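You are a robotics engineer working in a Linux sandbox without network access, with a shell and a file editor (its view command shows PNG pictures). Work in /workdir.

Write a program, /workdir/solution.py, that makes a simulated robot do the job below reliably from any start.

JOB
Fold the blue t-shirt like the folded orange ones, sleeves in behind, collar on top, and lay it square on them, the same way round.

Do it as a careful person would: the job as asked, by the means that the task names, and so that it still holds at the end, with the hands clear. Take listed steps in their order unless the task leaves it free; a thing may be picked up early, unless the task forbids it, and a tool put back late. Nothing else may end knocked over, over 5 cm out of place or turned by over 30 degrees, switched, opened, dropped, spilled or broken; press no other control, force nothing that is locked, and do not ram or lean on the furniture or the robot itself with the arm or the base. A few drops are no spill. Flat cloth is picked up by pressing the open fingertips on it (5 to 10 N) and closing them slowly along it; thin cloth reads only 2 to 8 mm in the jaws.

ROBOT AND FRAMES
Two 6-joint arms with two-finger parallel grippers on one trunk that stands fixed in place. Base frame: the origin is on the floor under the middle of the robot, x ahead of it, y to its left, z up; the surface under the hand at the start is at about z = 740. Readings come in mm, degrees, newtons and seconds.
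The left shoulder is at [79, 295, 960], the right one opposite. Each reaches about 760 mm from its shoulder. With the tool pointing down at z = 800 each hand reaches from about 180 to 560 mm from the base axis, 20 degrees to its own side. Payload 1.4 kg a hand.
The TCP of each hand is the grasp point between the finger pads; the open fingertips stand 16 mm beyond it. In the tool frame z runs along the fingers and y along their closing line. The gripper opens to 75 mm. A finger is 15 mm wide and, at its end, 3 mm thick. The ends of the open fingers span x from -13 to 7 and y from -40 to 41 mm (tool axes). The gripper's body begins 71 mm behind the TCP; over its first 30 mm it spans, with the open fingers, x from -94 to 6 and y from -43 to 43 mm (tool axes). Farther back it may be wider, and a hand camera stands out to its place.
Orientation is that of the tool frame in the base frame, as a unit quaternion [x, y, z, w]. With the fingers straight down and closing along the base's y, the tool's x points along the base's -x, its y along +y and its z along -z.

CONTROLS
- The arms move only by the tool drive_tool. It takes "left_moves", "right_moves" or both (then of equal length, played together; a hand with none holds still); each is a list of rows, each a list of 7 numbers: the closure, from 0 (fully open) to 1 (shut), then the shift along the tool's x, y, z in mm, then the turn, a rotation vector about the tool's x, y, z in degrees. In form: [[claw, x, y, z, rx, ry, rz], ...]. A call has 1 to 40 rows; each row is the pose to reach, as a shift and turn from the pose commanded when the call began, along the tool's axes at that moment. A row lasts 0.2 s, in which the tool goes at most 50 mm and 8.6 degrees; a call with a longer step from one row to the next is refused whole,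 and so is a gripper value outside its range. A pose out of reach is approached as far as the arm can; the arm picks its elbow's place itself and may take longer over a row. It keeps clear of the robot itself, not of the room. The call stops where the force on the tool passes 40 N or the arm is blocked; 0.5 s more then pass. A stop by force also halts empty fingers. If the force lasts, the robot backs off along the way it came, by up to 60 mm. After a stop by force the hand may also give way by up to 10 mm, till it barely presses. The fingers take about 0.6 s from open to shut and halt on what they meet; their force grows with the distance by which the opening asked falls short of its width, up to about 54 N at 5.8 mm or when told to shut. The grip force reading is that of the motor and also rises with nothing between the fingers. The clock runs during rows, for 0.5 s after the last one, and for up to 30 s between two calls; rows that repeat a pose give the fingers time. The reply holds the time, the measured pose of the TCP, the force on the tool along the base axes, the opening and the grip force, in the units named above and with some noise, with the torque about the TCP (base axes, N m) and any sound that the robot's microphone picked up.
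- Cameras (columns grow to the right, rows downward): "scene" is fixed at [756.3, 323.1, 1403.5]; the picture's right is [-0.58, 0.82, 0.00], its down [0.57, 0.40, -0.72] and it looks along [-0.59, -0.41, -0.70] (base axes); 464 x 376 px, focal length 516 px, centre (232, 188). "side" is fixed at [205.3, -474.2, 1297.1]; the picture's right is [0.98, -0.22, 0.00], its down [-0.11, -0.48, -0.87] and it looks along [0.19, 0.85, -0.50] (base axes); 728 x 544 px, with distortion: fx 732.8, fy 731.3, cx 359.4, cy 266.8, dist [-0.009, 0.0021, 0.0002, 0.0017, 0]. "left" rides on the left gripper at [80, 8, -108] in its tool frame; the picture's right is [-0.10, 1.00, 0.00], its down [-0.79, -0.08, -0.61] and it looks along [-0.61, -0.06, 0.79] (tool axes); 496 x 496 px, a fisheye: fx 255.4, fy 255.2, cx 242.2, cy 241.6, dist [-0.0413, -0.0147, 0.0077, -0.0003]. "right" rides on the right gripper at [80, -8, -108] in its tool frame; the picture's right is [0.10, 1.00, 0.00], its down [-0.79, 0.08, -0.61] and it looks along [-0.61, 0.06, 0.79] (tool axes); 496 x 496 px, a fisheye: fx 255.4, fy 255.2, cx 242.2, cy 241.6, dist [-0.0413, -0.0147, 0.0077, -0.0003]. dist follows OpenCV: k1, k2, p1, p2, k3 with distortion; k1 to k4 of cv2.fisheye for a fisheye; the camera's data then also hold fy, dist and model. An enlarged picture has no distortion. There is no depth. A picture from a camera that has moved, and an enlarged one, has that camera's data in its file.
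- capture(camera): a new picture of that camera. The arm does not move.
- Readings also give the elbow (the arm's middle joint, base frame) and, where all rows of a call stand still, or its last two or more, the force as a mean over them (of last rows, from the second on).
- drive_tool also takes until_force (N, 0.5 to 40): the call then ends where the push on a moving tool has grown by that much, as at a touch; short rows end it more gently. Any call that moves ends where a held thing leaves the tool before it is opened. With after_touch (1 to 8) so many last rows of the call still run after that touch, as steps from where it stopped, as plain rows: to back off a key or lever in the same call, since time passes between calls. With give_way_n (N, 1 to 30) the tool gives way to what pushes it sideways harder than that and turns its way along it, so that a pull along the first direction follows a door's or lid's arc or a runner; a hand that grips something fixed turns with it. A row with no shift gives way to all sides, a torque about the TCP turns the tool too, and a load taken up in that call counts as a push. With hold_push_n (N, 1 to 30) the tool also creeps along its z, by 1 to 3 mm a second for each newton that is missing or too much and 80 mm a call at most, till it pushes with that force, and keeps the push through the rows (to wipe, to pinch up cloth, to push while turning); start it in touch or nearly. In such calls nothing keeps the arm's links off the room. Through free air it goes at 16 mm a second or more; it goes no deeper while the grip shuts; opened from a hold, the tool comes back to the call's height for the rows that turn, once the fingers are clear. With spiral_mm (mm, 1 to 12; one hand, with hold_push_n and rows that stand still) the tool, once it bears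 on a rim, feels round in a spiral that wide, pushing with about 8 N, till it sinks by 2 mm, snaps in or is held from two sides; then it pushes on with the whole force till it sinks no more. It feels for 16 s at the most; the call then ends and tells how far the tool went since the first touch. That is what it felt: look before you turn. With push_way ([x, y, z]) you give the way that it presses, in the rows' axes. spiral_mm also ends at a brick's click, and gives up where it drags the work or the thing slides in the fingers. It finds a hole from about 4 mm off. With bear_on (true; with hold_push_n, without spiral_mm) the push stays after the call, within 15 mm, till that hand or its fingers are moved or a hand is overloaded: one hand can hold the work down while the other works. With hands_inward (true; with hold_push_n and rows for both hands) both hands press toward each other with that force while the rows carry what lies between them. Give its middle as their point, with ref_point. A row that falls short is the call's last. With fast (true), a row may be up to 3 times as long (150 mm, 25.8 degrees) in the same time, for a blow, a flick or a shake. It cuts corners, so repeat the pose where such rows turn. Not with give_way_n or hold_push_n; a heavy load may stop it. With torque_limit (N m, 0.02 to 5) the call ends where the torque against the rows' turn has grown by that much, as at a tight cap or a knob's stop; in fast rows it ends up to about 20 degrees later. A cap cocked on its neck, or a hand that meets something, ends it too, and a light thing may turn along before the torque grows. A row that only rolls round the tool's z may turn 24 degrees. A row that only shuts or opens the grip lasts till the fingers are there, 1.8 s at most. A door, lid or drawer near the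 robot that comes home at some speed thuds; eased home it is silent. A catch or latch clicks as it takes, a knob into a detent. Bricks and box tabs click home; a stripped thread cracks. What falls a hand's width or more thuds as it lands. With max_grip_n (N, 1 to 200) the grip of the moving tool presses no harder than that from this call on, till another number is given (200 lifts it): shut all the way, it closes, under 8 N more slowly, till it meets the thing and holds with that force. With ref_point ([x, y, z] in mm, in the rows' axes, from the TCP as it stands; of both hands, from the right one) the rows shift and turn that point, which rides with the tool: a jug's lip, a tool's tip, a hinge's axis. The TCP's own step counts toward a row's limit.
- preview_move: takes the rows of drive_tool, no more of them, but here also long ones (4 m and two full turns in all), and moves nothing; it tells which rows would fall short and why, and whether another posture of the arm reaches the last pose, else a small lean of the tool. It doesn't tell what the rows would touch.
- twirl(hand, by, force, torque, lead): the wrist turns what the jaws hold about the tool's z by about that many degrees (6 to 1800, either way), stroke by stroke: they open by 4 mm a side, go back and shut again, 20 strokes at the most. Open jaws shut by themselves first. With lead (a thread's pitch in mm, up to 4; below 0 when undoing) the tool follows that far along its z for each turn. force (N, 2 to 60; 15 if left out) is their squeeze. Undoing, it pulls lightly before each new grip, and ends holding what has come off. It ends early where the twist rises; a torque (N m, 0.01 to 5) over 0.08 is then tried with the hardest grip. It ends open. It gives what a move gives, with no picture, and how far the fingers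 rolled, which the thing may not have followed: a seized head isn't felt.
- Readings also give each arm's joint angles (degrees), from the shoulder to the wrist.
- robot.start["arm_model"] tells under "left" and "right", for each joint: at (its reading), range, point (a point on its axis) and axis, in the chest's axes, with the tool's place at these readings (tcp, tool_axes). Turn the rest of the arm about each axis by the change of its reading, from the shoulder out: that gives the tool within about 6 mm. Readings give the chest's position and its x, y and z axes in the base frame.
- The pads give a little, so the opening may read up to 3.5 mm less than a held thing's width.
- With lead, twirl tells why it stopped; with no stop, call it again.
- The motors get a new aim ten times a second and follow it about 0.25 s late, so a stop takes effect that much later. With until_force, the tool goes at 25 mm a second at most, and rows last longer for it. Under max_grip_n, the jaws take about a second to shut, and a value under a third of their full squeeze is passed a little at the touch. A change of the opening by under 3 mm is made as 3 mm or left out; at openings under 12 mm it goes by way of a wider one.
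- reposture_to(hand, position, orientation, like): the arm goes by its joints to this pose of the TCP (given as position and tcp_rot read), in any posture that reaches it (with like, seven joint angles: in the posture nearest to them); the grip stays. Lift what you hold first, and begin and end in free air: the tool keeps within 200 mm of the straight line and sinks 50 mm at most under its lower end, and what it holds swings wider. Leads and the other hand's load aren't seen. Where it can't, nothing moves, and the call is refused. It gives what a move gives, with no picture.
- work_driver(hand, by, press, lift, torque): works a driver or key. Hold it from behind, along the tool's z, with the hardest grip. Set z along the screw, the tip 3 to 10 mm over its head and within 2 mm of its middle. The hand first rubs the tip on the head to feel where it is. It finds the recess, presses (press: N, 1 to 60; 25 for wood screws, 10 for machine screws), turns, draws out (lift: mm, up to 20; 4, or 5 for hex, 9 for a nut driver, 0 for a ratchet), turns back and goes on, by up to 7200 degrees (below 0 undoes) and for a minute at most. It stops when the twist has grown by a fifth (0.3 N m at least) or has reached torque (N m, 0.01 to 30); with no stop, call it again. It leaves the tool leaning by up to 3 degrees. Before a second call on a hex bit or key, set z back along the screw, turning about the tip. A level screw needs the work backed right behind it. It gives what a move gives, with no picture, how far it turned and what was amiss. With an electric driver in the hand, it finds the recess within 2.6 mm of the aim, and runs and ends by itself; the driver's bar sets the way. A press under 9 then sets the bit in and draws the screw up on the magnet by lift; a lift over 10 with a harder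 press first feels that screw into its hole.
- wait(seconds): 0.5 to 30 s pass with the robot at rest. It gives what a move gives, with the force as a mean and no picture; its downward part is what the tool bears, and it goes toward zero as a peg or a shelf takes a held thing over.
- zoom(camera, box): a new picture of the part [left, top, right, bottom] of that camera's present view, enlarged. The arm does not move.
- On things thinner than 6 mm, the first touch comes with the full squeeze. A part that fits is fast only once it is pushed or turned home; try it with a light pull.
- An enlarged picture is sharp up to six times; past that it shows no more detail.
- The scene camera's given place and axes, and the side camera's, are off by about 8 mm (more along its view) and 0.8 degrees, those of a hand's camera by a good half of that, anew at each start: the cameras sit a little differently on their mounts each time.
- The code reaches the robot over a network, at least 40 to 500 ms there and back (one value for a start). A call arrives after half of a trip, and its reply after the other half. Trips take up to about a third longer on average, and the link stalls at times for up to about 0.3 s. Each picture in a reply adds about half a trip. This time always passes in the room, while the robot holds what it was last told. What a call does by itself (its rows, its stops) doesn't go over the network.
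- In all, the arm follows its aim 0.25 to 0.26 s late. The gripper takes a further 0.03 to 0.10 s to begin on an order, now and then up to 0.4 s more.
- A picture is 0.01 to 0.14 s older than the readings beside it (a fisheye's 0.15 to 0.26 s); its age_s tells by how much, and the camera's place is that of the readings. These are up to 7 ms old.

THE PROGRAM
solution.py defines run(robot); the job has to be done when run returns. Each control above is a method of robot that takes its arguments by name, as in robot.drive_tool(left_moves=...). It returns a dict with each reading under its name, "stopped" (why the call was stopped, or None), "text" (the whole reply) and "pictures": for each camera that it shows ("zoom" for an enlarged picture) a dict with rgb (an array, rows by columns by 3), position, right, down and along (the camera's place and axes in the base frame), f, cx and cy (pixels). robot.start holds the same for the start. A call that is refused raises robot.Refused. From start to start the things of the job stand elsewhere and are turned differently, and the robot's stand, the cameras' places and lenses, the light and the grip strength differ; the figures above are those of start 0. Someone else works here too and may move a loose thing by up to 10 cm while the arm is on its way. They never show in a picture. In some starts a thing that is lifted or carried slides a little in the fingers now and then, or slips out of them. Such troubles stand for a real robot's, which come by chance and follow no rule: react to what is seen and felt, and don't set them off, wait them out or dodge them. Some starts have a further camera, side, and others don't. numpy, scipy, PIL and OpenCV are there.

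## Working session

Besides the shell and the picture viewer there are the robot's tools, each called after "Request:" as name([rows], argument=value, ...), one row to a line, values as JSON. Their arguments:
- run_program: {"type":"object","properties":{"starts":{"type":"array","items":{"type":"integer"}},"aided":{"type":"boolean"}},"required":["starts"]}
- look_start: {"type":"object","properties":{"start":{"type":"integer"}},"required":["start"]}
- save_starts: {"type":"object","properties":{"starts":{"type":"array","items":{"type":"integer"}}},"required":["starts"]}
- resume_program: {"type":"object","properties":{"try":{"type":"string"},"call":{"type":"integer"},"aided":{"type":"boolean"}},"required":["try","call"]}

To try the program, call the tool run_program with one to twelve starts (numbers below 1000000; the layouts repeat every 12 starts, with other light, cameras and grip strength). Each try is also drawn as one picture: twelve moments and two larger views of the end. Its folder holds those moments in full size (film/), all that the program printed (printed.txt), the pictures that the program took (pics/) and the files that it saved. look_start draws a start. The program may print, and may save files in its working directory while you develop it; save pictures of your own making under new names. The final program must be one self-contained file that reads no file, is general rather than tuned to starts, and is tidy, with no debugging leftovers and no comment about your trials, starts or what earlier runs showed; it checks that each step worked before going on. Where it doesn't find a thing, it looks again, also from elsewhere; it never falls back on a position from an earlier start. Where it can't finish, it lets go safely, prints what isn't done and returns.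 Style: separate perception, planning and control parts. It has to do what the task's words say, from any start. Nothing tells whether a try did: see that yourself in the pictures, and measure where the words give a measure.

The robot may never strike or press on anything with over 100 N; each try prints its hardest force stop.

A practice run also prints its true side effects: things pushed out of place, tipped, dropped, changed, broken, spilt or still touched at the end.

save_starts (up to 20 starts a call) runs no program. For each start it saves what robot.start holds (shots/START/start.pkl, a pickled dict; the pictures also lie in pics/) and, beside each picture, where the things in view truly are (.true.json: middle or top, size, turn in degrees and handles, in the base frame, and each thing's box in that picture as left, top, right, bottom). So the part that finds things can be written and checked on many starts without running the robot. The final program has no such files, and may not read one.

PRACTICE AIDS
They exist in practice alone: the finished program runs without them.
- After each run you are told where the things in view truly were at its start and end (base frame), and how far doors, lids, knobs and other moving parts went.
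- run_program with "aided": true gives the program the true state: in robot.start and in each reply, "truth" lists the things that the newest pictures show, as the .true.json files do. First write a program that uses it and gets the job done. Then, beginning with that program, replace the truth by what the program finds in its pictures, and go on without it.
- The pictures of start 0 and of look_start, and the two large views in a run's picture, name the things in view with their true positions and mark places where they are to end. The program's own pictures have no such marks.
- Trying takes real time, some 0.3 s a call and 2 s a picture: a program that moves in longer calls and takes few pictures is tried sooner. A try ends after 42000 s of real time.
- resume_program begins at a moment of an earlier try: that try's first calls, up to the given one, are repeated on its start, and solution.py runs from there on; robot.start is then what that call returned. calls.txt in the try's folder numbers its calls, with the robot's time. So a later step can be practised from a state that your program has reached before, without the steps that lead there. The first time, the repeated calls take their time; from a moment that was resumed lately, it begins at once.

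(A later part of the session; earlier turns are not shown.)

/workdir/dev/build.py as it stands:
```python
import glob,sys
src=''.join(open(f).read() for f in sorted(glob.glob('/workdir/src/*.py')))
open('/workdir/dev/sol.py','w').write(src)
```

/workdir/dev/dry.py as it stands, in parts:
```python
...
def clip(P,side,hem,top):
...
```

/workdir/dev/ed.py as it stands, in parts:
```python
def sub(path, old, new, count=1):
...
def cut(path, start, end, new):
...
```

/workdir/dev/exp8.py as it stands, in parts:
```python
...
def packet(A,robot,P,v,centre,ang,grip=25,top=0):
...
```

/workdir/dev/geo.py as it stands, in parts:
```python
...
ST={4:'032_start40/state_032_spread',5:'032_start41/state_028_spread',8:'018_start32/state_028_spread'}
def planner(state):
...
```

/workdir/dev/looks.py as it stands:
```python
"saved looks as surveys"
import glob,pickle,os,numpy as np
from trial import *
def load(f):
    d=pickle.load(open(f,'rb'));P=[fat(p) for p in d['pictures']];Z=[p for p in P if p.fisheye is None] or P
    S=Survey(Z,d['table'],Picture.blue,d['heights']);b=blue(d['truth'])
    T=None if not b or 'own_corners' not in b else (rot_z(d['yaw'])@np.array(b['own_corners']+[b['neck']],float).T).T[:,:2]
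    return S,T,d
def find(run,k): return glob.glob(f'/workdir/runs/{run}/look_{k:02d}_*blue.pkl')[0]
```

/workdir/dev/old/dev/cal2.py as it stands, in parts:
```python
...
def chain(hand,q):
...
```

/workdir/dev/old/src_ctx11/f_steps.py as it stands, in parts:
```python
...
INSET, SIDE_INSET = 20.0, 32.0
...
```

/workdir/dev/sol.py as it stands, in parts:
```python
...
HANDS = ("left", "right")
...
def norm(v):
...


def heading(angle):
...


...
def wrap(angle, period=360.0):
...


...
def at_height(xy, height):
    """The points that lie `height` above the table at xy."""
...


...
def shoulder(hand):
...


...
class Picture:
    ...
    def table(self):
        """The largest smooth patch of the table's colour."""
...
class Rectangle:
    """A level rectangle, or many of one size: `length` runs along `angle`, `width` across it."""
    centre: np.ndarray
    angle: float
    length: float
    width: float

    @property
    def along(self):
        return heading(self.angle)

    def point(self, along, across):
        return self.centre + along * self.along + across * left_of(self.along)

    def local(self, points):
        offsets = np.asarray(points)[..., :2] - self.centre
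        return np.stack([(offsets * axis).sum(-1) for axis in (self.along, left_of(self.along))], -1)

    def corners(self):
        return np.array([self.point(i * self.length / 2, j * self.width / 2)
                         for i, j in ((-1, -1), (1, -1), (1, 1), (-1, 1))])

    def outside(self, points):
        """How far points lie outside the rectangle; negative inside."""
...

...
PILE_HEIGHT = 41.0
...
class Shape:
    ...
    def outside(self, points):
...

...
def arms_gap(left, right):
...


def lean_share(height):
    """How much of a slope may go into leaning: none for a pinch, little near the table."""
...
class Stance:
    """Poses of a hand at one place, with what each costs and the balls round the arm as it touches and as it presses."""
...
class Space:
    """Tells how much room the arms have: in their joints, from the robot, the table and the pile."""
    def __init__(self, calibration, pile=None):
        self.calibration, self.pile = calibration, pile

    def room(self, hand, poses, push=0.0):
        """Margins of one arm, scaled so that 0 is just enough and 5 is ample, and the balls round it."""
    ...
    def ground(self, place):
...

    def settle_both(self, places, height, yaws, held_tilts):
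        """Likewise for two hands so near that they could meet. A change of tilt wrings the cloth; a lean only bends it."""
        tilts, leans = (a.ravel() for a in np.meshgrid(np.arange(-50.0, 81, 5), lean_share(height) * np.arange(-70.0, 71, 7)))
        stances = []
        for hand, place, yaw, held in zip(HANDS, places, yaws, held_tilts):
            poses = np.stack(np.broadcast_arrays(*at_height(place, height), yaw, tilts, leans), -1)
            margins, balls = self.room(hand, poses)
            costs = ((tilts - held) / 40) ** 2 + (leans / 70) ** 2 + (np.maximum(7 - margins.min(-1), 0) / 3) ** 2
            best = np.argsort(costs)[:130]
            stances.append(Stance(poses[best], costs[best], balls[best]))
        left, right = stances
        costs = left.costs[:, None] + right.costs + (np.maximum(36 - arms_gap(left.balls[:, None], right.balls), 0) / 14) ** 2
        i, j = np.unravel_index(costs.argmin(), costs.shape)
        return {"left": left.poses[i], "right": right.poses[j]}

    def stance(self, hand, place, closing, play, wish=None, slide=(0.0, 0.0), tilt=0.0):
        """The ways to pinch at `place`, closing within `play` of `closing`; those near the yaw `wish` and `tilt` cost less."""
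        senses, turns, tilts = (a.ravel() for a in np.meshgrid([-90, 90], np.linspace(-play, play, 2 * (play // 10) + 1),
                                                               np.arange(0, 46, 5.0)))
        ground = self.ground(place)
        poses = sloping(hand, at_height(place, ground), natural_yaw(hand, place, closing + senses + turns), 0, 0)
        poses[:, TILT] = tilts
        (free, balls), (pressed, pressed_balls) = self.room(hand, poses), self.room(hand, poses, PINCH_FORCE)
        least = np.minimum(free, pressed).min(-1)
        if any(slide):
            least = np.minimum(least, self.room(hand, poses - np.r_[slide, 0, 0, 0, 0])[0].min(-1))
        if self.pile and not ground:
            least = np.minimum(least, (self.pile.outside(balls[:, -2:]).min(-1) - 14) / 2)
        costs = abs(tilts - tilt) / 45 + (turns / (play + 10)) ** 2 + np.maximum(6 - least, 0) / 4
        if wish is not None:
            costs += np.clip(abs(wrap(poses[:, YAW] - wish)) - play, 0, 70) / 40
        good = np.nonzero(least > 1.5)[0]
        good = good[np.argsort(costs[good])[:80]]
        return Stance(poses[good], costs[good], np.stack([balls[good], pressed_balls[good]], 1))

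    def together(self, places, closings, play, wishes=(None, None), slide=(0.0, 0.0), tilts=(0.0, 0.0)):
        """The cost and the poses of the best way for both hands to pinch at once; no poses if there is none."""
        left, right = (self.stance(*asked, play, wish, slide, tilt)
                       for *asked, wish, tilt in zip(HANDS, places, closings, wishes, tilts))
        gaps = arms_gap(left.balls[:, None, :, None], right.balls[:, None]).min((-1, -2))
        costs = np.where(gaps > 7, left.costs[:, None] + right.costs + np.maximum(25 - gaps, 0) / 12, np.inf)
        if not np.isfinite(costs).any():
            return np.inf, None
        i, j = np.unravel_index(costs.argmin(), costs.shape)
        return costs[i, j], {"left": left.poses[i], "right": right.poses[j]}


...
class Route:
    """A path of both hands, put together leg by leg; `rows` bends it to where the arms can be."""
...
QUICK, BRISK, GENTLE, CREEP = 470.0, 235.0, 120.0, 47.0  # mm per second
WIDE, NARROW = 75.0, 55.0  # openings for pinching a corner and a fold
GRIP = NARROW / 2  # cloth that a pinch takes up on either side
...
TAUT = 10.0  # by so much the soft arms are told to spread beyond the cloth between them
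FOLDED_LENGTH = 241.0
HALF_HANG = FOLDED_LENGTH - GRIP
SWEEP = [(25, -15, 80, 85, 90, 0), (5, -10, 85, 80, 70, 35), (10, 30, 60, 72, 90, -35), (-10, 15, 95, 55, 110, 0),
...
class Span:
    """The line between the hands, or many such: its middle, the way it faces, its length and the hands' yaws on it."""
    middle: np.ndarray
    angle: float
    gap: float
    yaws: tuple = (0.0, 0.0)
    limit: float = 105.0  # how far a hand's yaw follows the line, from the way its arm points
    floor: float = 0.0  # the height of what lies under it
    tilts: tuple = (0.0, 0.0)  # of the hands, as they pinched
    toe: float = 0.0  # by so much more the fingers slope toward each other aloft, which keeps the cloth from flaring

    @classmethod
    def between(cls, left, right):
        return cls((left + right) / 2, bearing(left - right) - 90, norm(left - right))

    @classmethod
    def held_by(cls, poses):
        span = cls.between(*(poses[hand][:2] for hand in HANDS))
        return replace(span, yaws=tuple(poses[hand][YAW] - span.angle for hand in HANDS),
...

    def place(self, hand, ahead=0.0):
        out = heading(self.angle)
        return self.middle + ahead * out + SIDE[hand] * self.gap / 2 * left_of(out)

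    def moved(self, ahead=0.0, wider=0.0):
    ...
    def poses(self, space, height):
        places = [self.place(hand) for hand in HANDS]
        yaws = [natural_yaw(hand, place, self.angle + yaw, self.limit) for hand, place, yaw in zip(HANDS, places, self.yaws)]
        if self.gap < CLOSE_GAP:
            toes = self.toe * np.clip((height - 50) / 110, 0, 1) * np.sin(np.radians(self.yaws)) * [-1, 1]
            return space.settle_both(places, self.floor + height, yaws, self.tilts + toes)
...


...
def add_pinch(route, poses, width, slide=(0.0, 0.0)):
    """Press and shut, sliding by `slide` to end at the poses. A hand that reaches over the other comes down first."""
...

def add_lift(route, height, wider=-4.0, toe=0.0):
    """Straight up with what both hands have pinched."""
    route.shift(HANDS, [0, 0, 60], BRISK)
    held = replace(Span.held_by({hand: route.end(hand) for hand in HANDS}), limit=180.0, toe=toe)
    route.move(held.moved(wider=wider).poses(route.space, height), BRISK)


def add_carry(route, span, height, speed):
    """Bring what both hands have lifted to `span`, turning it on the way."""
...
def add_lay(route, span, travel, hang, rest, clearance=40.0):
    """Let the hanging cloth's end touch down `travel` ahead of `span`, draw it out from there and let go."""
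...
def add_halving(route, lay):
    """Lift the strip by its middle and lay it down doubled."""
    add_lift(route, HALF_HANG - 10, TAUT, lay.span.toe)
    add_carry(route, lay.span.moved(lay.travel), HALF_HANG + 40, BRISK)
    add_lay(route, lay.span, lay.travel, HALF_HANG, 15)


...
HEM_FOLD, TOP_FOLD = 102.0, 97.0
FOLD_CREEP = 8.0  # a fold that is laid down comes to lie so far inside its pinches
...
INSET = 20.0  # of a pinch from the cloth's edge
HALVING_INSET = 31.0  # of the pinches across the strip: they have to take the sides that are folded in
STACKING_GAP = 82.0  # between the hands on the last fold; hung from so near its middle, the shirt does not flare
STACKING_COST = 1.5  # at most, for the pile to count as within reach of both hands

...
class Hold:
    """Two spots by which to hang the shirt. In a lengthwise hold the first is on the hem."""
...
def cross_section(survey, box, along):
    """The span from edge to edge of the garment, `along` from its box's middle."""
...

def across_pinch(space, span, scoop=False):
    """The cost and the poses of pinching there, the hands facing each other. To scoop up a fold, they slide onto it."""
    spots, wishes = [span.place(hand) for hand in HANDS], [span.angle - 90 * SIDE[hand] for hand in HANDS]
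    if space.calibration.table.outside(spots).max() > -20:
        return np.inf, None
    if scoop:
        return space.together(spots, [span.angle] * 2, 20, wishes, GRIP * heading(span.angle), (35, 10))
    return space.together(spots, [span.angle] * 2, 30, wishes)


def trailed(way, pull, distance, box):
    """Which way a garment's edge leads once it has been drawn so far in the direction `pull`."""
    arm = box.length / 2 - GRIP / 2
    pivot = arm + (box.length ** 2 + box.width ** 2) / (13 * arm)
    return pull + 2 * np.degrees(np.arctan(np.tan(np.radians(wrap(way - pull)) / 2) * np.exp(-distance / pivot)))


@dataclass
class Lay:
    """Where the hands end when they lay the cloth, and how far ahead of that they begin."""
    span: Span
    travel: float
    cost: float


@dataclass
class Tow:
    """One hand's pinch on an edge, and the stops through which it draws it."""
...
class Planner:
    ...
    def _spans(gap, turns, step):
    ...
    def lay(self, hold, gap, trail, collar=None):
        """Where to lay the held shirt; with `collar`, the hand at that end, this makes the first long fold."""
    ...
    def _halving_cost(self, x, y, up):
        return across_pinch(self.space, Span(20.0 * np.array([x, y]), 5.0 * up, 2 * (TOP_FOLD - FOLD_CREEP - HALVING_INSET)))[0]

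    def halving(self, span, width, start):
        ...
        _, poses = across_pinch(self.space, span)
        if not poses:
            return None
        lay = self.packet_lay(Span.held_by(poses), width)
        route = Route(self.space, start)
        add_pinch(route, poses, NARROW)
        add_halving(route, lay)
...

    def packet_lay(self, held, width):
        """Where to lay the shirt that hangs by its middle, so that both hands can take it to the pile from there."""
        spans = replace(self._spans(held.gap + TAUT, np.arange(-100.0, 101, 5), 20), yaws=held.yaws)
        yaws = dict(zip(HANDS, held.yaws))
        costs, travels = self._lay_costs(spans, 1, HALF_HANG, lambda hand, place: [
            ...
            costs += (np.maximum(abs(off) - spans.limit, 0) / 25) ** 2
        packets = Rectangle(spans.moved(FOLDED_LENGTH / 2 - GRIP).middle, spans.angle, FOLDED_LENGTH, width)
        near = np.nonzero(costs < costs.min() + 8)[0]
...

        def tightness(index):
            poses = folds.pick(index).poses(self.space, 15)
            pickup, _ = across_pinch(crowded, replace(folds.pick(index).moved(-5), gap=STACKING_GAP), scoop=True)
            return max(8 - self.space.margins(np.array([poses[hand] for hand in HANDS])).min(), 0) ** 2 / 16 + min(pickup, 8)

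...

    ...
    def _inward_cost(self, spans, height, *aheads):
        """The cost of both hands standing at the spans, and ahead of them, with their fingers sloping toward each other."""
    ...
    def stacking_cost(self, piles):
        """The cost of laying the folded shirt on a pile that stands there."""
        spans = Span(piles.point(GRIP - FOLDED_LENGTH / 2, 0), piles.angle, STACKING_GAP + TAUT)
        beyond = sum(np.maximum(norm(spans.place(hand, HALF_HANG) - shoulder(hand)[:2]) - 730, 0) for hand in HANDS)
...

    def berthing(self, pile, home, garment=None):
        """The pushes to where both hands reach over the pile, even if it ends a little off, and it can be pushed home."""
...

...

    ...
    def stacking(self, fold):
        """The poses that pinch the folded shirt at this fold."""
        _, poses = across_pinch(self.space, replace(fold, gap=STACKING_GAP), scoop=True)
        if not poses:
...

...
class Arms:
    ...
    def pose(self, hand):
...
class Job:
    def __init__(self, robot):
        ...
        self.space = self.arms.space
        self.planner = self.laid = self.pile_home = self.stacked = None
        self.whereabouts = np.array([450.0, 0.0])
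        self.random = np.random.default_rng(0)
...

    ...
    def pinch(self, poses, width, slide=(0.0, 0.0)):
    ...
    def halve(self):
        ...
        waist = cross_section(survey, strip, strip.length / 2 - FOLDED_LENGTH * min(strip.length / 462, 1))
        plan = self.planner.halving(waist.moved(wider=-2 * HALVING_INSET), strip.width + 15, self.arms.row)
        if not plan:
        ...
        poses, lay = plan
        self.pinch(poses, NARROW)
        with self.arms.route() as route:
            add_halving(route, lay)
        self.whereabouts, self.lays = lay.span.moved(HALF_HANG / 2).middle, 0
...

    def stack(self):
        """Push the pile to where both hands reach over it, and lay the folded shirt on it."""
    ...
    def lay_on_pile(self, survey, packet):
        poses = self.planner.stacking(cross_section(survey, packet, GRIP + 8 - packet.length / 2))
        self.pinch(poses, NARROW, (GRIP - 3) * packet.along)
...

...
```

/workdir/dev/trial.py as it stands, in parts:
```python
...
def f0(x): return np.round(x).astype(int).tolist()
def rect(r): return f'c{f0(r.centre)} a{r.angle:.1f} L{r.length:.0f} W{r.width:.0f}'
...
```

View /tmp/m.png

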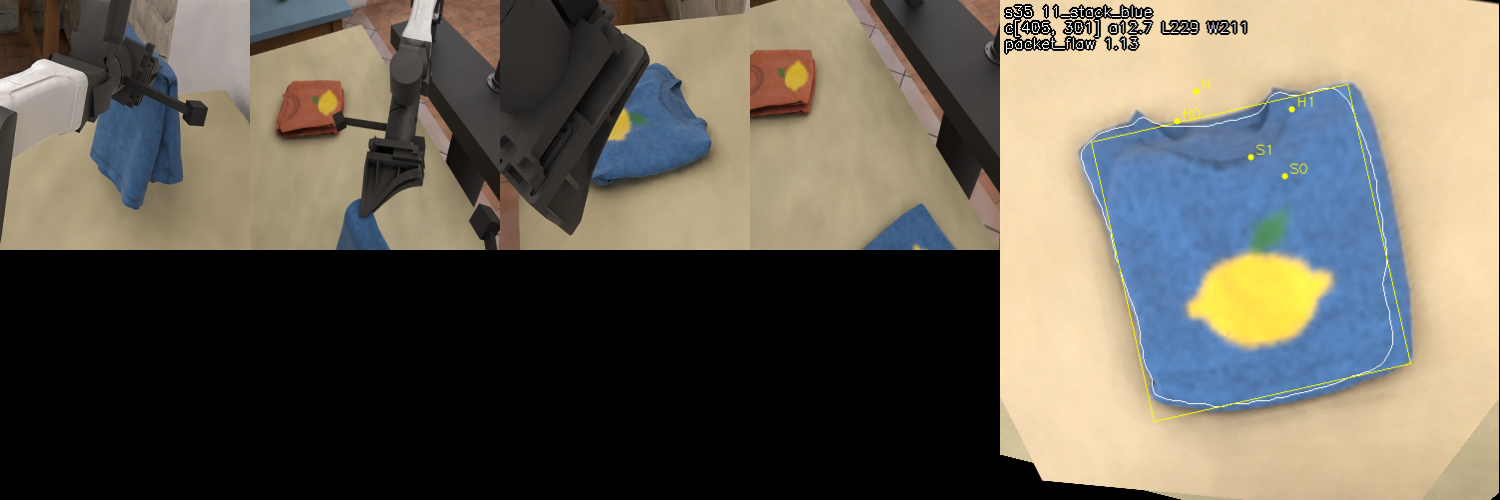

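View /workdir/start0/pics/000_scene.png

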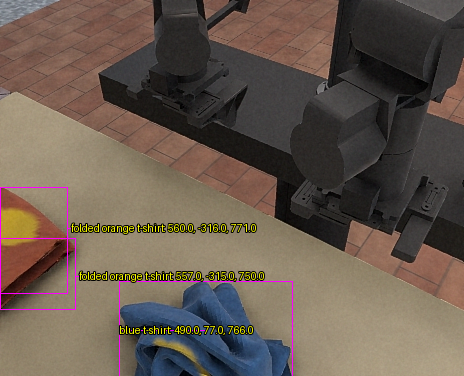

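```bash
cd /workdir/dev && cp -r ../src old/src_ctx14 && cat dry.py | head -70; cat ed.py; cat ff.py; cat > /tmp/toe_map.py <<'E'
import sys;sys.path.insert(0,'/workdir/dev')
from geo import *
P,d=planner('033_start62/state_028_spread') if os.path.exists('/workdir/runs/033_start62/state_028_spread.pkl') else 0
sp=P.space
# least |lean| at which the right hand, facing left (yaw 90) or right (-90), keeps a given tilt at height 254
for yaw,tilt in((90,65),(80,55),(75,35),(90,20),(-90,-20),(-90,5)):
    print('yaw',yaw,'tilt',tilt);ys=np.arange(-300,301,50);print('    ',*[f'{y:4d}' for y in ys])
    for x in range(480,700,40):
        row=[]
        for y in ys:
            leans=np.arange(-70.,71,5);poses=np.stack(np.broadcast_arrays(x,y,740+254.,yaw,tilt,leans),-1);m=sp.room('right',poses)[0].min(-1);ok=m>4
            row.append(f'{leans[ok][abs(leans[ok]).argmin()]:4.0f}' if ok.any() else '   .')
        print(x,'',*row)
E
OMP_NUM_THREADS=1 python3 /tmp/toe_map.py
```

```text
"""planner dry run: the cloth is a polygon that does what it should"""
import sys;sys.path.insert(0,'/workdir/dev')
from fake import *
def synth2(P,printed=None):
    S=Survey.__new__(Survey);S.grid=g=Grid(P.mean(0)-450,P.mean(0)+450,CELL);S.cut_off=False
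    S._describe(filled(g,P),norm(g.points-printed)<47 if printed is not None else np.zeros(g.shape,bool));return S
def clip(P,side,hem,top):
    P=resample(P,5.);lim=hem+(top-hem)*P[:,1]/447;P[:,0]=side*np.minimum(side*P[:,0],lim);return P
class Dry(Job):
    def __init__(s,st,collar,face):
        s.fake=Fake(st%8);s.fake.verbose=False;C=load_cal(f'013_start{st}')
        if st==8: C.table=replace(C.table.facing(heading(45)),length=1300.);C.table.centre=C.table.point(-(1300-load_cal('013_start8').table.facing(heading(45)).length)/2,0)
        s.calibration=C;s.arms=Arms(s.fake,C);s.space=s.arms.space;s.space.pile=replace(pile_of(C,st),length=234,width=205);s.planner=Planner(s.space);s.laid=None;s.kinds=[];s.shapes=[];s.marks=[]
        s.fake.reply0=s.fake.reply;s.fake.reply=lambda:{**s.fake.reply0(),**{h+'_grip_width':5. if s.closed[h] else 60. for h in HANDS}};s.closed={h:False for h in HANDS}
        d=s.fake.drive_tool
        def drive(**kw):
            for h in HANDS: s.closed[h]=kw[h+'_moves'][-1][0]>.95
            return d(**kw)
        s.fake.drive_tool=drive
        H=s.planner.home;print(' home',H.span.middle,H.span.angle,H.travel,round(H.cost,1));s.whereabouts=H.span.middle
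        s.sp=Spread(H.span.moved(150).middle,H.span.angle+90*collar);s.face=face;s.own=clip(SHIRT,1 if s.sp.across@heading(H.span.angle)<0 else -1,150,150)
        P=s.planner;sp=P.spreading
        def spreading(lie,holds,start):
            r=sp(lie,holds,start);s.last=r;h,poses,lay,col=r;s.marks+=[p[:2] for p in poses.values()]
            print('  ',h.kind,round(h.cost,1),'rank',[id(x) for x in holds].index(id(h)),'lay',lay.span.middle,lay.span.angle,lay.travel,round(lay.cost,1),col,[p[3:5] for p in poses.values()]);return r
        P.spreading=spreading;pl=P.packet_lay
        def packet_lay(*a): s.pl=r=pl(*a);print('   packet',r.span.middle,r.span.angle,r.travel,round(r.cost,1),np.array(r.span.yaws));return r
        P.packet_lay=packet_lay
    def get_bearings(s): pass
    def look_at_pile(s,p): s.go(s.overlook(p))
    def go(s,poses):
        with s.arms.route() as r: r.move(poses,QUICK)
    def look_at_shirt(s,heights=FLAT):
        s.go(s.overlook(s.whereabouts) if heights==STACKED else {h:survey_pose(h,s.whereabouts) for h in HANDS});P=s.sp.on_table(s.own);s.shapes.append(P)
        return synth2(P,s.sp.on_table(PRINT) if s.face else None)
    def pull_taut(s,span,h): return span.gap+10
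    def spread(s,survey=None):
        if survey: print('   REJECTED');raise SystemExit
        r=super().spread();h,poses,lay,col=s.last
        own=s.sp.own(h.spots);side=np.sign(own[0,0]);top='left' if norm(poses['left'][:2]-h.spots[1])<1 else 'right'
        ang=lay.span.angle+90*SIDE[top];back=np.sign(lay.travel)*heading(lay.span.angle);was=np.sign(h.body@heading(Span.held_by(poses).angle))
        if was!=np.sign(lay.travel): s.face=not s.face
        sp=Spread(np.zeros(2),ang);side=-np.sign(sp.across@back)
        s.sp=Spread(lay.span.middle-25*back-sp.on_table((side*abs(own[:,0]).mean(),own[:,1].mean())),ang);s.own=clip(SHIRT,side,*(abs(own[:,0])));s.side=side
        return r
    def tuck(s):
        r=super().tuck();s.own=clip(s.own,-s.side,HEM_FOLD,TOP_FOLD);print('   tucked');return r
    def pinch(s,poses,*a):
        s.marks+=[p[:2] for p in poses.values()];print('      pinch',*[np.round(p[[0,1,3,4]]) for p in poses.values()]);super().pinch(poses,*a)
    def halve(s):
        r=super().halve()
        if r==s.stack:
            s.own=s.own.copy();s.own[:,1]=np.maximum(s.own[:,1],226);sp=Spread(np.zeros(2),s.pl.span.angle);s.sp=Spread(s.pl.span.moved(-GRIP).middle-sp.on_table((0,226)),sp.angle)
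        return r
    def tow(s,t):
        super().tow(t);(a,_,w0),(b,_,w1)=t.stops[0],t.stops[-1];R=rot_z(w1-w0)[:2,:2];s.sp=Spread(b+R@(s.sp.origin-a),s.sp.angle+w1-w0)
        print('   tow',t.hand,a,round(w0),'->',b,round(w1),'pile',round(s.space.pile.angle));s.marks+=[p for p,_,_ in t.stops]
    def set_down(s): print('   SET DOWN');traceback.print_exc(limit=-3);raise SystemExit
def picture(J,name):
    im=np.full((400,500,3),255,np.uint8);T=lambda P:np.stack([250-np.asarray(P)[...,1]/3.6,330-np.asarray(P)[...,0]/3.6],-1).astype(np.int32)
    cv2.polylines(im,[T(J.calibration.table.corners()),T(np.array([[163,437],[163,-437],[-100,-437],[-100,437]]))],True,(0,0,0));cv2.fillPoly(im,[T(J.space.pile.corners())],(80,160,255))
    for k,P in enumerate(J.shapes): cv2.polylines(im,[T(P)],True,[(200,200,200),(255,0,0),(0,160,0),(0,0,255),(200,0,200),(200,160,0),(0,120,200),(0,0,0)][k%8],1)
    for p in J.marks: cv2.circle(im,tuple(T(p).tolist()),2,(0,0,0),-1)
    cv2.putText(im,name,(5,390),0,.6,(0,0,0),1);return im
if __name__=='__main__':
    ims=[]
    for a in sys.argv[2:]:
        st,collar,face=a.split(',');print('LAYOUT',a);t=time.time();J=Dry(int(st),int(collar),int(face))
        try: J.do()
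        except SystemExit: pass
def sub(path, old, new, count=1):
    path='/workdir/src/'+path if '/' not in path else path
    s=open(path).read(); assert old in s, (path, old[:70]); open(path,'w').write(s.replace(old,new,count))
def cut(path, start, end, new):
    path='/workdir/src/'+path if '/' not in path else path
    s=open(path).read(); a=s.index(start); b=s.index(end,a) if end else len(s); open(path,'w').write(s[:a]+new+s[b:])
"first/second fold landing analysis"
import sys,re;sys.path.insert(0,'/workdir/dev')
from looks import *
import trial;trial.said=lambda *a:0
from multiprocessing import Pool
def load(f):
    d=pickle.load(open(f,'rb'));S=Survey([fat(p) for p in d['pictures']],d['table'],Picture.blue,d['heights']);b=blue(d['truth']);T=np.array(b['own_corners']+[b['neck']]+b['corners'])[:,:2]@rot_z(d['yaw'])[:2,:2].T;return d,S,T
def one(run):
    out=[];txt=open(run+'/log.txt').read().split('>> LOOK ')[1:]
    for a,b in zip(txt,txt[1:]):
        if '_tuck_' not in b[:12] or '>> pinch' not in a: continue
        (d0,S0,T0),(d1,S1,T1)=[load(f'{run}/look_{x.split()[0]}.pkl') for x in(a,b)]
        P=[(np.array(eval(p))[:2],np.array(eval(e))[:2]) for p,e in re.findall(r"\('[lr]', (\[.*?\]), 'err', (\[.*?\])",a)[-2:]]
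        L0,L1=Lie(S0,d0['laid']),Lie(S1,d1['laid']);P.sort(key=lambda p:L0.spread.own(p[0])[1]);side=np.sign(L0.spread.own(P[0][0])[0]);ax0=side*L0.spread.across;ax1=side*L1.spread.across
        hs=np.linspace(40,420,12);e=np.array([S1.shape.stretch(L1.spread.on_table((0,v)),ax1) for v in hs]);line=np.polyfit(hs,e[:,1],1)
        pu0,pu1=side*L0.spread.own(S0.print_centre)[0],side*L1.spread.own(S1.print_centre)[0]
        hem0=S0.shape.stretch(P[0][0]+10*L0.spread.up,ax0)[1]
        out.append(f"{run[-2:]}.{b[:2]} trail {int(np.sign(d1['laid'].trail[0])):2} before: print u {pu0:4.0f} neck u {side*L0.spread.own(T0[4])[0]:4.0f} hemflap {hem0:3.0f} err {P[0][1]@ax0:3.0f} {P[1][1]@ax0:3.0f} | after hem {line[1]:4.0f} top {np.polyval(line,462):4.0f} e {f0(e[[0,3,6,9,11],1])} print u {pu1:4.0f} neck u {side*L1.spread.own(T1[4])[0]:4.0f} free {f0(e[[0,3,6],0])} H {f0(np.sort(side*L1.spread.own(T1[:2])[:,0]))} pa {S1.print_area:.0f}")
    return '\n'.join(out)
if __name__=='__main__':
    with Pool(2) as p:
        for x in p.imap(one,sorted(glob.glob(f'/workdir/runs/{sys.argv[1]}'))):
            if x: print(x)
yaw 90 tilt 65
     -300 -250 -200 -150 -100  -50    0   50  100  150  200  250  300
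480     .    .  -10    0    0    0    0    0    0    0   -5  -20  -40
520     .    .  -15   -5    0    0    0    0    0   -5  -20  -35  -60
560     .    .  -20  -10   -5   -5   -5  -10  -15  -20  -35  -50    .
600     .  -70  -25  -20  -20  -15  -20  -20  -25  -35  -50  -70    .
640     .  -60  -35  -35  -30  -30  -30  -35  -40  -55  -70    .    .
680     .  -55  -50  -45  -40  -40  -45  -50  -60    .    .    .    .
yaw 80 tilt 55
     -300 -250 -200 -150 -100  -50    0   50  100  150  200  250  300
480   -10    0    0    0    0    0    0    0    0    0  -15  -30  -55
520   -15   -5    0    0    0    0    0    0    0  -15  -25  -45    .
560   -15  -10   -5    0    0    0   -5  -10  -15  -25  -40  -60    .
600   -25  -20  -15  -10  -10  -10  -15  -20  -30  -40  -55    .    .
640   -30  -25  -25  -20  -20  -25  -25  -35  -40  -55  -70    .    .
680   -40  -35  -35  -35  -35  -35  -40  -45  -55  -70    .    .    .
yaw 75 tilt 35
     -300 -250 -200 -150 -100  -50    0   50  100  150  200  250  300
480    -5    0    0    0    0    0    0   -5  -20  -35  -50    .    .
520   -10   -5    0    0    0   -5  -10  -20  -30  -40  -60    .    .
560   -10  -10  -10  -10  -10  -15  -20  -30  -40  -50  -70    .    .
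600   -20  -20  -20  -20  -20  -25  -30  -40  -50  -60    .    .    .
640   -30  -25  -25  -25  -30  -35  -40  -50  -60    .    .    .    .
680   -35  -35  -35  -35  -40  -45  -50  -60    .    .    .    .    .
yaw 90 tilt 20
     -300 -250 -200 -150 -100  -50    0   50  100  150  200  250  300
480   -10  -10  -10  -10  -10  -10  -15  -25  -35  -45  -60    .    .
520   -15  -15  -10  -10  -15  -20  -25  -30  -40  -50  -65    .    .
560   -20  -15  -15  -20  -20  -25  -30  -40  -45  -60    .    .    .
600   -25  -25  -25  -25  -30  -35  -40  -45  -55  -65    .    .    .
640   -30  -30  -35  -35  -35  -40  -45  -55  -65    .    .    .    .
680   -40  -40  -40  -40  -45  -50  -55  -65    .    .    .    .    .
yaw -90 tilt -20
     -300 -250 -200 -150 -100  -50    0   50  100  150  200  250  300
480    10   10    5    5    5    5   45   55   60   65   70   70   70
520    15   10   10   10   10   10   35   50   60   65   65   70    .
560    20   15   15   15   15   20   20   45   55   60   65   65    .
600    25   25   25   25   25   25   30   40   50   55   65    .    .
640    35   35   30   30   35   35   40   45   50   60    .    .    .
680    45   40   40   40   40   45   50   55   65    .    .    .    .
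yaw -90 tilt 5
     -300 -250 -200 -150 -100  -50    0   50  100  150  200  250  300
480    10   10   10   15   50   65   70    .    .    .    .    .    .
520    15   15   15   15   20   60   70    .    .    .    .    .    .
560    20   20   20   20   25   50   65   70    .    .    .    .    .
600    25   25   25   30   30   40   60   65   70    .    .    .    .
640    30   30   35   35   40   45   50   60   65    .    .    .    .
680    40   40   40   45   45   50   55   65    .    .    .    .    .
```

```bash
cd /workdir/dev && cat > /tmp/e1.py <<'E'
from ed import *
sub('d_plan.py','''        self.calibration, self.pile = calibration, pile
''','''        self.calibration, self.pile = calibration, pile
        self.caution = 0.0  # added to the room between the arms, after the robot has found it too little
''')
cut('d_plan.py','    def settle_both(','    def stance(','''    def settle_both(self, places, height, yaws, wished_tilts):
        """Likewise for two hands so near that they could meet. A change of tilt wrings the cloth, and worse if the
        fingers turn away from the other hand; a lean only bends it."""
        tilts, leans = (a.ravel() for a in np.meshgrid(np.arange(-50.0, 81, 5), lean_share(height) * np.arange(-70.0, 71, 7)))
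        stances = []
        for hand, place, other, yaw, wish in zip(HANDS, places, places[::-1], yaws, wished_tilts):
            poses = np.stack(np.broadcast_arrays(*at_height(place, height), yaw, tilts, leans), -1)
            margins, balls = self.room(hand, poses)
            inward = (tilts - wish) * np.sign(heading(yaw) @ (other - place))
            costs = (np.maximum(inward / 30, -inward / 15) ** 2 + (leans / 70) ** 2
                     + (np.maximum(7 - margins.min(-1), 0) / 3) ** 2 + np.maximum(2 - margins.min(-1), 0) ** 2)
            best = np.argsort(costs)[:130]
            stances.append(Stance(poses[best], costs[best], balls[best]))
        left, right = stances
        costs = left.costs[:, None] + right.costs + (np.maximum(36 - arms_gap(left.balls[:, None], right.balls), 0) / 14) ** 2
        i, j = np.unravel_index(costs.argmin(), costs.shape)
        return {"left": left.poses[i], "right": right.poses[j]}

''')
sub('d_plan.py','np.where(gaps > 7, left.costs[:, None] + right.costs + np.maximum(25 - gaps, 0) / 12, np.inf)','np.where(gaps > 8 + self.caution, left.costs[:, None] + right.costs + np.maximum(25 - gaps, 0) / 12, np.inf)')
sub('e_legs.py','''    toe: float = 0.0  # by so much more the fingers slope toward each other aloft, which keeps the cloth from flaring
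''','''    toes: tuple = (0.0, 0.0)  # by so much more the fingers slope toward each other aloft, which keeps the cloth from flaring
''')
sub('e_legs.py','''    def place(self, hand, ahead=0.0):
        out = heading(self.angle)
        return self.middle + ahead * out''','''    @property
    def skews(self):
        """By how much each hand's fingers are turned from the line, their inner side ahead."""
        return wrap(np.add(self.yaws, 90), 180) * [1, -1]

    def place(self, hand, ahead=0.0):
        out = heading(self.angle)
        return self.middle + np.asarray(ahead)[..., None] * out''')
sub('e_legs.py','toes = self.toe * np.clip((height - 50) / 110, 0, 1) * np.sin(np.radians(self.yaws)) * [-1, 1]','toes = np.clip((height - 50) / 110, 0, 1) * np.sin(np.radians(self.yaws)) * self.toes * [-1, 1]')
sub('e_legs.py','def add_lift(route, height, wider=-4.0, toe=0.0):','def add_lift(route, height, wider=-4.0, toes=(0.0, 0.0)):')
sub('e_legs.py','limit=180.0, toe=toe)','limit=180.0, toes=toes)')
sub('e_legs.py','TAUT, lay.span.toe)','TAUT, lay.span.toes)')
sub('e_legs.py','''    add_carry(route, lay.span.moved(lay.travel), HALF_HANG + 40, BRISK)
    add_lay(route, lay.span, lay.travel, HALF_HANG, 15)''','''    add_carry(route, lay.span.moved(lay.travel), HALF_HANG + 30, BRISK)
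    add_lay(route, lay.span, lay.travel, HALF_HANG, 15, 30)''')
sub('e_legs.py','HALF_HANG = FOLDED_LENGTH - GRIP','HALF_HANG = FOLDED_LENGTH - WIDE / 2')
cut('f_steps.py','HALVING_INSET =','STACKING_COST =','''SIDE_INSET = 34.0  # of the pinches across the strip: they have to take the sides that are folded in
ACROSS_GAP = 120.0  # what that leaves between the hands
''')
cut('f_steps.py','def across_pinch(','def trailed(','''def across_pinch(space, span, scoop=False):
    """The cost and the poses of pinching there, the hands facing each other and a little ahead. To scoop up a fold,
    they slide onto it."""
    spots, sides = [span.place(hand) for hand in HANDS], np.array([1.0, -1.0])
    if space.calibration.table.outside(spots).max() > -20:
        return np.inf, None
    if scoop:
        return space.together(spots, span.angle + 15 * sides, 10, span.angle - 75 * sides, GRIP * heading(span.angle), (20, 20))
    return space.together(spots, span.angle + 10 * sides, 20, span.angle - 80 * sides)


def halving_toes(held):
    """Hung by its middle, the strip flares toward the collar. A skew pinch narrows one half and widens the other."""
    return np.maximum(24 - held.skews, 8 + held.skews)


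def stacking_toes(held, flare):
    """Hung by its fold, the shirt flares more than it did; here a skew pinch narrows both halves."""
    return np.clip(15 + flare / 2 - held.skews, 0, 30)


def overreach(spans, ahead):
    """The cost of holding cloth aloft so far ahead of the spans: a stretched arm cannot turn its fingers inward."""
    return sum(np.maximum(norm(spans.place(hand, ahead) - shoulder(hand)[:2]) - 660, 0) / 55 for hand in HANDS) ** 2


''')
sub('f_steps.py','5.0 * up, 2 * (TOP_FOLD - FOLD_CREEP - HALVING_INSET)))[0]','5.0 * up, ACROSS_GAP - 8))[0]')
sub('f_steps.py','''        lay = self.packet_lay(Span.held_by(poses), width)
        route = Route(self.space, start)
        add_pinch(route, poses, NARROW)''','''        lay = self.packet_lay(Span.held_by(poses), width)
        route = Route(self.space, start)
        add_pinch(route, poses, WIDE)''')
sub('f_steps.py','''        spans = replace(self._spans(held.gap + TAUT, np.arange(-100.0, 101, 5), 20), yaws=held.yaws)
''','''        spans = self._spans(held.gap + TAUT, np.arange(-100.0, 101, 5), 20)
        spans = replace(spans, yaws=held.yaws, tilts=held.tilts, toes=halving_toes(held))
''')
sub('f_steps.py','''        packets = Rectangle(spans.moved(FOLDED_LENGTH / 2 - GRIP).middle''','''        costs += overreach(spans, travels)
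        packets = Rectangle(spans.moved(HALF_HANG - FOLDED_LENGTH / 2).middle''')
sub('f_steps.py','gap=STACKING_GAP), scoop=True)\n            return max','gap=held.gap), scoop=True)\n            return max')
cut('f_steps.py','        spans = Span(piles.point(GRIP - FOLDED_LENGTH / 2, 0), piles.angle, STACKING_GAP + TAUT)','    def berthing(','''        spans = Span(piles.point(FOLDED_LENGTH / 2 - HALF_HANG, 0), piles.angle, ACROSS_GAP + TAUT)
        return np.sqrt(overreach(spans, HALF_HANG)) + np.minimum(
            self._inward_cost(spans, PILE_HEIGHT + 15, 0, -NARROW)
            + self._inward_cost(spans, PILE_HEIGHT + HALF_HANG + 25, HALF_HANG + 5), 5)

''')
sub('f_steps.py','across_pinch(self.space, replace(fold, gap=STACKING_GAP), scoop=True)','across_pinch(self.space, fold, scoop=True)')
sub('h_job.py','waist.moved(wider=-2 * HALVING_INSET)','waist.moved(wider=-2 * SIDE_INSET)')
sub('h_job.py','''        self.pinch(poses, NARROW)
        with self.arms.route() as route:
            add_halving''','''        self.pinch(poses, WIDE)
        with self.arms.route() as route:
            add_halving''')
cut('h_job.py','        poses = self.planner.stacking(cross','        self.stacked = None\n        with','''        fold, chest = (cross_section(survey, packet, along - packet.length / 2) for along in (GRIP + 8, 175))
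        poses = self.planner.stacking(fold.moved(wider=-2 * SIDE_INSET))
        self.pinch(poses, NARROW, (GRIP - 3) * packet.along)
        held = Span.held_by({hand: self.arms.pose(hand) for hand in HANDS})
        held = replace(held, floor=self.space.ground(packet.centre), toes=stacking_toes(held, chest.gap - fold.gap))
''')
E
python3 /tmp/e1.py 2>&1 | tail -3; PYTHONPATH=. python3 /tmp/e1.py; python3 build.py; grep -n "STACKING_GAP\|HALVING_INSET" sol.py; ls ../runs/033_start62 | head -40
```

```text
  File "/tmp/e1.py", line 1, in <module>
    from ed import *
ModuleNotFoundError: No module named 'ed'
calls.pkl
calls.txt
film
film.png
log.txt
look_01_start_orange.pkl
look_02_spread_blue.pkl
look_03_spread_blue.pkl
look_04_spread_blue.pkl
look_05_spread_blue.pkl
look_06_spread_blue.pkl
look_07_spread_blue.pkl
look_08_spread_blue.pkl
look_09_tuck_blue.pkl
look_10_tuck_blue.pkl
look_11_halve_blue.pkl
look_12_stack_blue.pkl
look_13_stack_blue.pkl
look_14_spread_blue.pkl
look_15_spread_blue.pkl
pics
printed.txt
shot_003_left.pkl
shot_004_right.pkl
shot_007_left.pkl
shot_008_right.pkl
shot_011_left.pkl
shot_012_right.pkl
shot_015_left.pkl
shot_016_right.pkl
shot_019_left.pkl
shot_020_right.pkl
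shot_023_left.pkl
shot_024_right.pkl
shot_027_right.pkl
shot_028_right_z.pkl
shot_031_left.pkl
shot_032_right.pkl
shot_033_left_z.pkl
shot_034_right_z.pkl
```

```bash
cd /workdir/dev && cat > chain.py <<'E'
"planned chain per layout: chain.py layouts..."
from geo import *
ST.update({n%12:sorted(glob.glob(f'/workdir/runs/033_start{n}/state_*'))[0][14:-4] for n in(60,61,62,63,64,66,67,69,70,71)})
def pp(P): return ' '.join(str(f0(P[h][[0,1,3,4,5]])) for h in HANDS)
def one(n):
    out=[];P,d=planner(ST[n]);t=time.time();B=P.berth;sp=P.space
    out.append(f'== {n} pile {rect(sp.pile)} cost {P.stacking_cost(sp.pile).item():.1f} berth {rect(B)} {P.stacking_cost(B).item():.1f} ({time.time()-t:.0f}s)')
    for collar in HANDS:
        for trail in(1,-1):
            lay=P.lay(Hold('fold',0,None,None,346.,np.zeros(2)),425.,trail,collar);mid,up=lay.span.moved(trail*(TOP_FOLD-GRIP)).middle,lay.span.angle+90*SIDE[collar]
            c,poses=across_pinch(sp,Span(mid,up,120.));line=f'  {collar[0]} {trail:2} lay {f0(lay.span.middle)} {lay.span.angle:.0f} {lay.travel:.0f} c{lay.cost:.1f} M1 {c:.1f}'
            if poses and trail==-1:
                H=Span.held_by(poses);L=P.packet_lay(H,205.);line+=f' {pp(poses)} s{f0(H.skews)}\n       packet {f0(L.span.middle)} {L.span.angle:.0f} {L.travel:.0f} c{L.cost:.1f} toes {f0(L.span.toes)} start {pp(L.span.moved(L.travel).poses(sp,HALF_HANG+30))}'
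                S2=Space(sp.calibration,B);c,D=across_pinch(S2,replace(L.span.moved(-5),gap=122.),True)
                if D:
                    H=Span.held_by(D);H=replace(H,toes=stacking_toes(H,20),middle=B.point(-80,0),angle=B.angle,floor=41,gap=132.)
                    line+=f'\n       D {c:.1f} {pp(D)} s{f0(H.skews)} start {pp(H.moved(210).poses(S2,220))} end {pp(H.poses(S2,15))}'
            out.append(line)
    return '\n'.join(out)
if __name__=='__main__':
    from multiprocessing import Pool
    with Pool(2) as p:
        for x in p.imap(one,map(int,sys.argv[1:])): print(x)
E
OMP_NUM_THREADS=1 timeout 570 python3 chain.py 0 1 2 10
```

```text
== 0 pile c[535, -315] a-1.7 L244 W215 cost 7.8 berth c[482, -175] a18.8 L244 W215 0.0 (20s)
  l  1 lay [360, 40] 5 371 c3.3 M1 4.9
  l -1 lay [460, 60] -20 -371 c5.4 M1 2.7 [338, 104, -30, 40, 0] [451, 63, 150, 0, 0] s[-10, 10]
       packet [320, 160] 10 228 c0.8 toes [34, 18] start [534, 264, -90, 55, 63] [556, 136, 90, 30, -42]
       D 0.8 [304, 219, -65, 35, 0] [326, 99, 85, 40, 0] s[15, 15] start [584, -71, -56, 50, 21] [627, -196, 94, 50, -35] end [385, -138, -56, 35, 0] [428, -263, 94, 40, 0]
  r  1 lay [340, 60] 10 371 c2.3 M1 1.8
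  r -1 lay [540, 80] 10 -321 c3.7 M1 2.6 [531, 78, -140, 0, 0] [412, 58, 0, 35, 0] s[30, 10]
       packet [320, 160] 10 228 c0.8 toes [38, 18] start [534, 264, -50, 35, 0] [556, 136, 90, 60, -21]
       D 0.8 [304, 219, -65, 35, 0] [326, 99, 85, 40, 0] s[15, 15] start [584, -71, -56, 50, 21] [627, -196, 94, 50, -35] end [385, -138, -56, 35, 0] [428, -263, 94, 40, 0]
== 1 pile c[428, -378] a9.3 L244 W215 cost 6.8 berth c[418, -213] a9.3 L244 W215 0.0 (24s)
  l  1 lay [360, 20] 0 371 c2.0 M1 1.9
  l -1 lay [500, 0] -25 -371 c3.1 M1 1.9 [383, 55, -35, 45, 0] [491, 4, 145, 5, 0] s[-10, 10]
       packet [320, 140] 5 228 c0.8 toes [34, 18] start [542, 225, -95, 60, 70] [553, 95, 85, 30, -35]
       D 0.8 [310, 200, -70, 35, 0] [320, 79, 80, 40, 0] s[15, 15] start [536, -127, -66, 50, 21] [557, -257, 84, 50, -14] end [329, -161, -66, 35, 0] [350, -291, 84, 40, 0]
  r  1 lay [360, 40] 10 371 c1.6 M1 1.6
  r -1 lay [520, 40] 15 -371 c2.0 M1 1.6 [511, 38, -135, 5, 0] [395, 6, 15, 40, 0] s[30, 0]
       packet [320, 160] 10 228 c0.8 toes [38, 24] start [534, 264, -50, 40, 0] [556, 136, 100, 65, -28]
       D 0.8 [304, 219, -65, 35, 0] [326, 99, 85, 40, 0] s[15, 15] start [536, -127, -66, 50, 21] [557, -257, 84, 50, -14] end [329, -161, -66, 35, 0] [350, -291, 84, 40, 0]
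== 2 pile c[493, -407] a-16.0 L244 W215 cost 9.1 berth c[467, -172] a16.7 L244 W215 0.0 (18s)
  l  1 lay [360, 60] -15 371 c1.9 M1 2.5
  l -1 lay [520, -20] -5 -321 c4.0 M1 2.3 [391, -9, -5, 40, 0] [511, -19, 145, 0, 0] s[0, 30]
       packet [320, 160] 10 228 c0.8 toes [24, 38] start [534, 264, -80, 65, 14] [556, 136, 70, 45, -35]
       D 0.8 [304, 219, -65, 40, 0] [326, 99, 85, 30, 0] s[15, 15] start [572, -71, -58, 55, 0] [610, -198, 92, 40, -28] end [371, -132, -58, 40, -3] [409, -258, 92, 30, 3]
  r  1 lay [360, 0] 10 371 c2.5 M1 2.8
  r -1 lay [520, 200] 0 -346 c5.0 M1 4.2 [510, 200, 0, 0, 0] [390, 200, 10, 40, 0] s[0, -10]
       packet [320, 180] 5 228 c0.8 toes [24, 34] start [542, 265, 95, -25, -14] [553, 135, 105, 75, -28]
       D 0.8 [310, 240, -70, 45, 0] [320, 119, 80, 25, 0] s[15, 15] start [572, -71, -58, 55, 0] [610, -198, 92, 35, -28] end [371, -132, -58, 45, 0] [409, -258, 92, 25, 3]
== 10 pile c[447, -331] a24.7 L244 W215 cost 0.8 berth c[447, -331] a24.7 L244 W215 0.8 (5s)
  l  1 lay [340, 60] 5 371 c3.7 M1 5.1
  l -1 lay [540, 280] -5 -371 c7.0 M1 inf
  r  1 lay [340, 60] 10 371 c2.3 M1 1.9
  r -1 lay [540, 80] 10 -321 c4.1 M1 2.8 [531, 78, -140, 0, 0] [412, 58, 10, 40, 0] s[30, 0]
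       packet [340, 60] 20 228 c0.8 toes [38, 24] start [532, 199, -40, 35, 0] [577, 77, 110, 65, -42]
       D 0.8 [314, 116, -55, 35, 0] [356, 1, 95, 40, 0] s[15, 15] start [537, -217, -50, 65, 28] [592, -337, 100, 35, -70] end [346, -305, -50, 45, -7] [402, -425, 85, 30, 16]
```

```bash
cd /workdir && grep -l '^>> tow' runs/*/log.txt; for f in $(grep -l '^>> tow' runs/*/log.txt); do echo $f; grep -E '^>> (tow|strip_flaw|box|LOOK.*halve)' $f | cut -c1-200 | head -12; done
```

```text
runs/018_start35/log.txt
runs/032_start39/log.txt
runs/018_start35/log.txt
>> LOOK 10_halve_blue area 83812 print 7275 cut False centre [407, 118] {'top_z': 766.0, 'lies_open': 0.51}
>> box c[406, 122] a-83.5 L451 W182 ragged 12 -11
>> box c[646, 25] a-9.3 L209 W249 ragged 29 -30
>> tow right [([630, -70], 0, -99), ([621, -99], 45, -100), ([609, -137], 62, -101), ([579, -234], 62, -104), ([566, -262], 62, -105), ([538, -326], 63, -108), ([513, -380], 55, -110)]
>> box c[545, -236] a4.4 L158 W284 ragged 34 -24
runs/032_start39/log.txt
>> LOOK 08_halve_blue area 90100 print 6625 cut False centre [405, 68] {'corners': [[310.0, -160.0, 753.0], [519.0, -157.0, 752.0], [502.0, 309.0, 757.0], [316.0, 296.0, 741.0]], 'top_z': 769.0, 'lies
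>> box c[404, 72] a88.4 L468 W189 ragged 15 -11
>> strip_flaw 0.62 w [202, 192, 187, 181, 193] bounds [[-241, -108], [237, 97]] out 15 fill 0.92 print [70, -6]
>> tow left [([398, -134], 16, 268), ([398, -137], 16, 268), ([398, -146], 16, 268), ([398, -155], 16, 268), ([398, -164], 16, 268)]
>> LOOK 09_halve_blue area 88137 print 6287 cut False centre [401, 56] {'corners': [[304.0, -169.0, 752.0], [508.0, -168.0, 742.0], [505.0, 295.0, 759.0], [320.0, 287.0, 741.0]], 'top_z': 768.0, 'lies
>> box c[400, 57] a87.0 L465 W185 ragged 13 -9
>> strip_flaw 0.5 w [199, 187, 184, 184, 192] bounds [[-243, -104], [235, 95]] out 12 fill 0.93 print [68, -5]
>> tow left [([389, -147], 16, 267), ([389, -150], 16, 267), ([390, -159], 16, 267), ([391, -168], 16, 268), ([392, -177], 16, 268)]
>> LOOK 10_halve_blue area 86818 print 6125 cut False centre [400, 29] {'corners': [[311.0, -199.0, 750.0], [509.0, -193.0, 752.0], [505.0, 267.0, 759.0], [320.0, 260.0, 741.0]], 'top_z': 768.0, 'lies
>> box c[399, 30] a87.0 L462 W183 ragged 14 -8
>> strip_flaw 0.59 w [195, 187, 182, 181, 192] bounds [[-241, -105], [234, 94]] out 14 fill 0.91 print [68, -6]
>> box c[475, 170] a-4.1 L224 W245 ragged 14 -25
```

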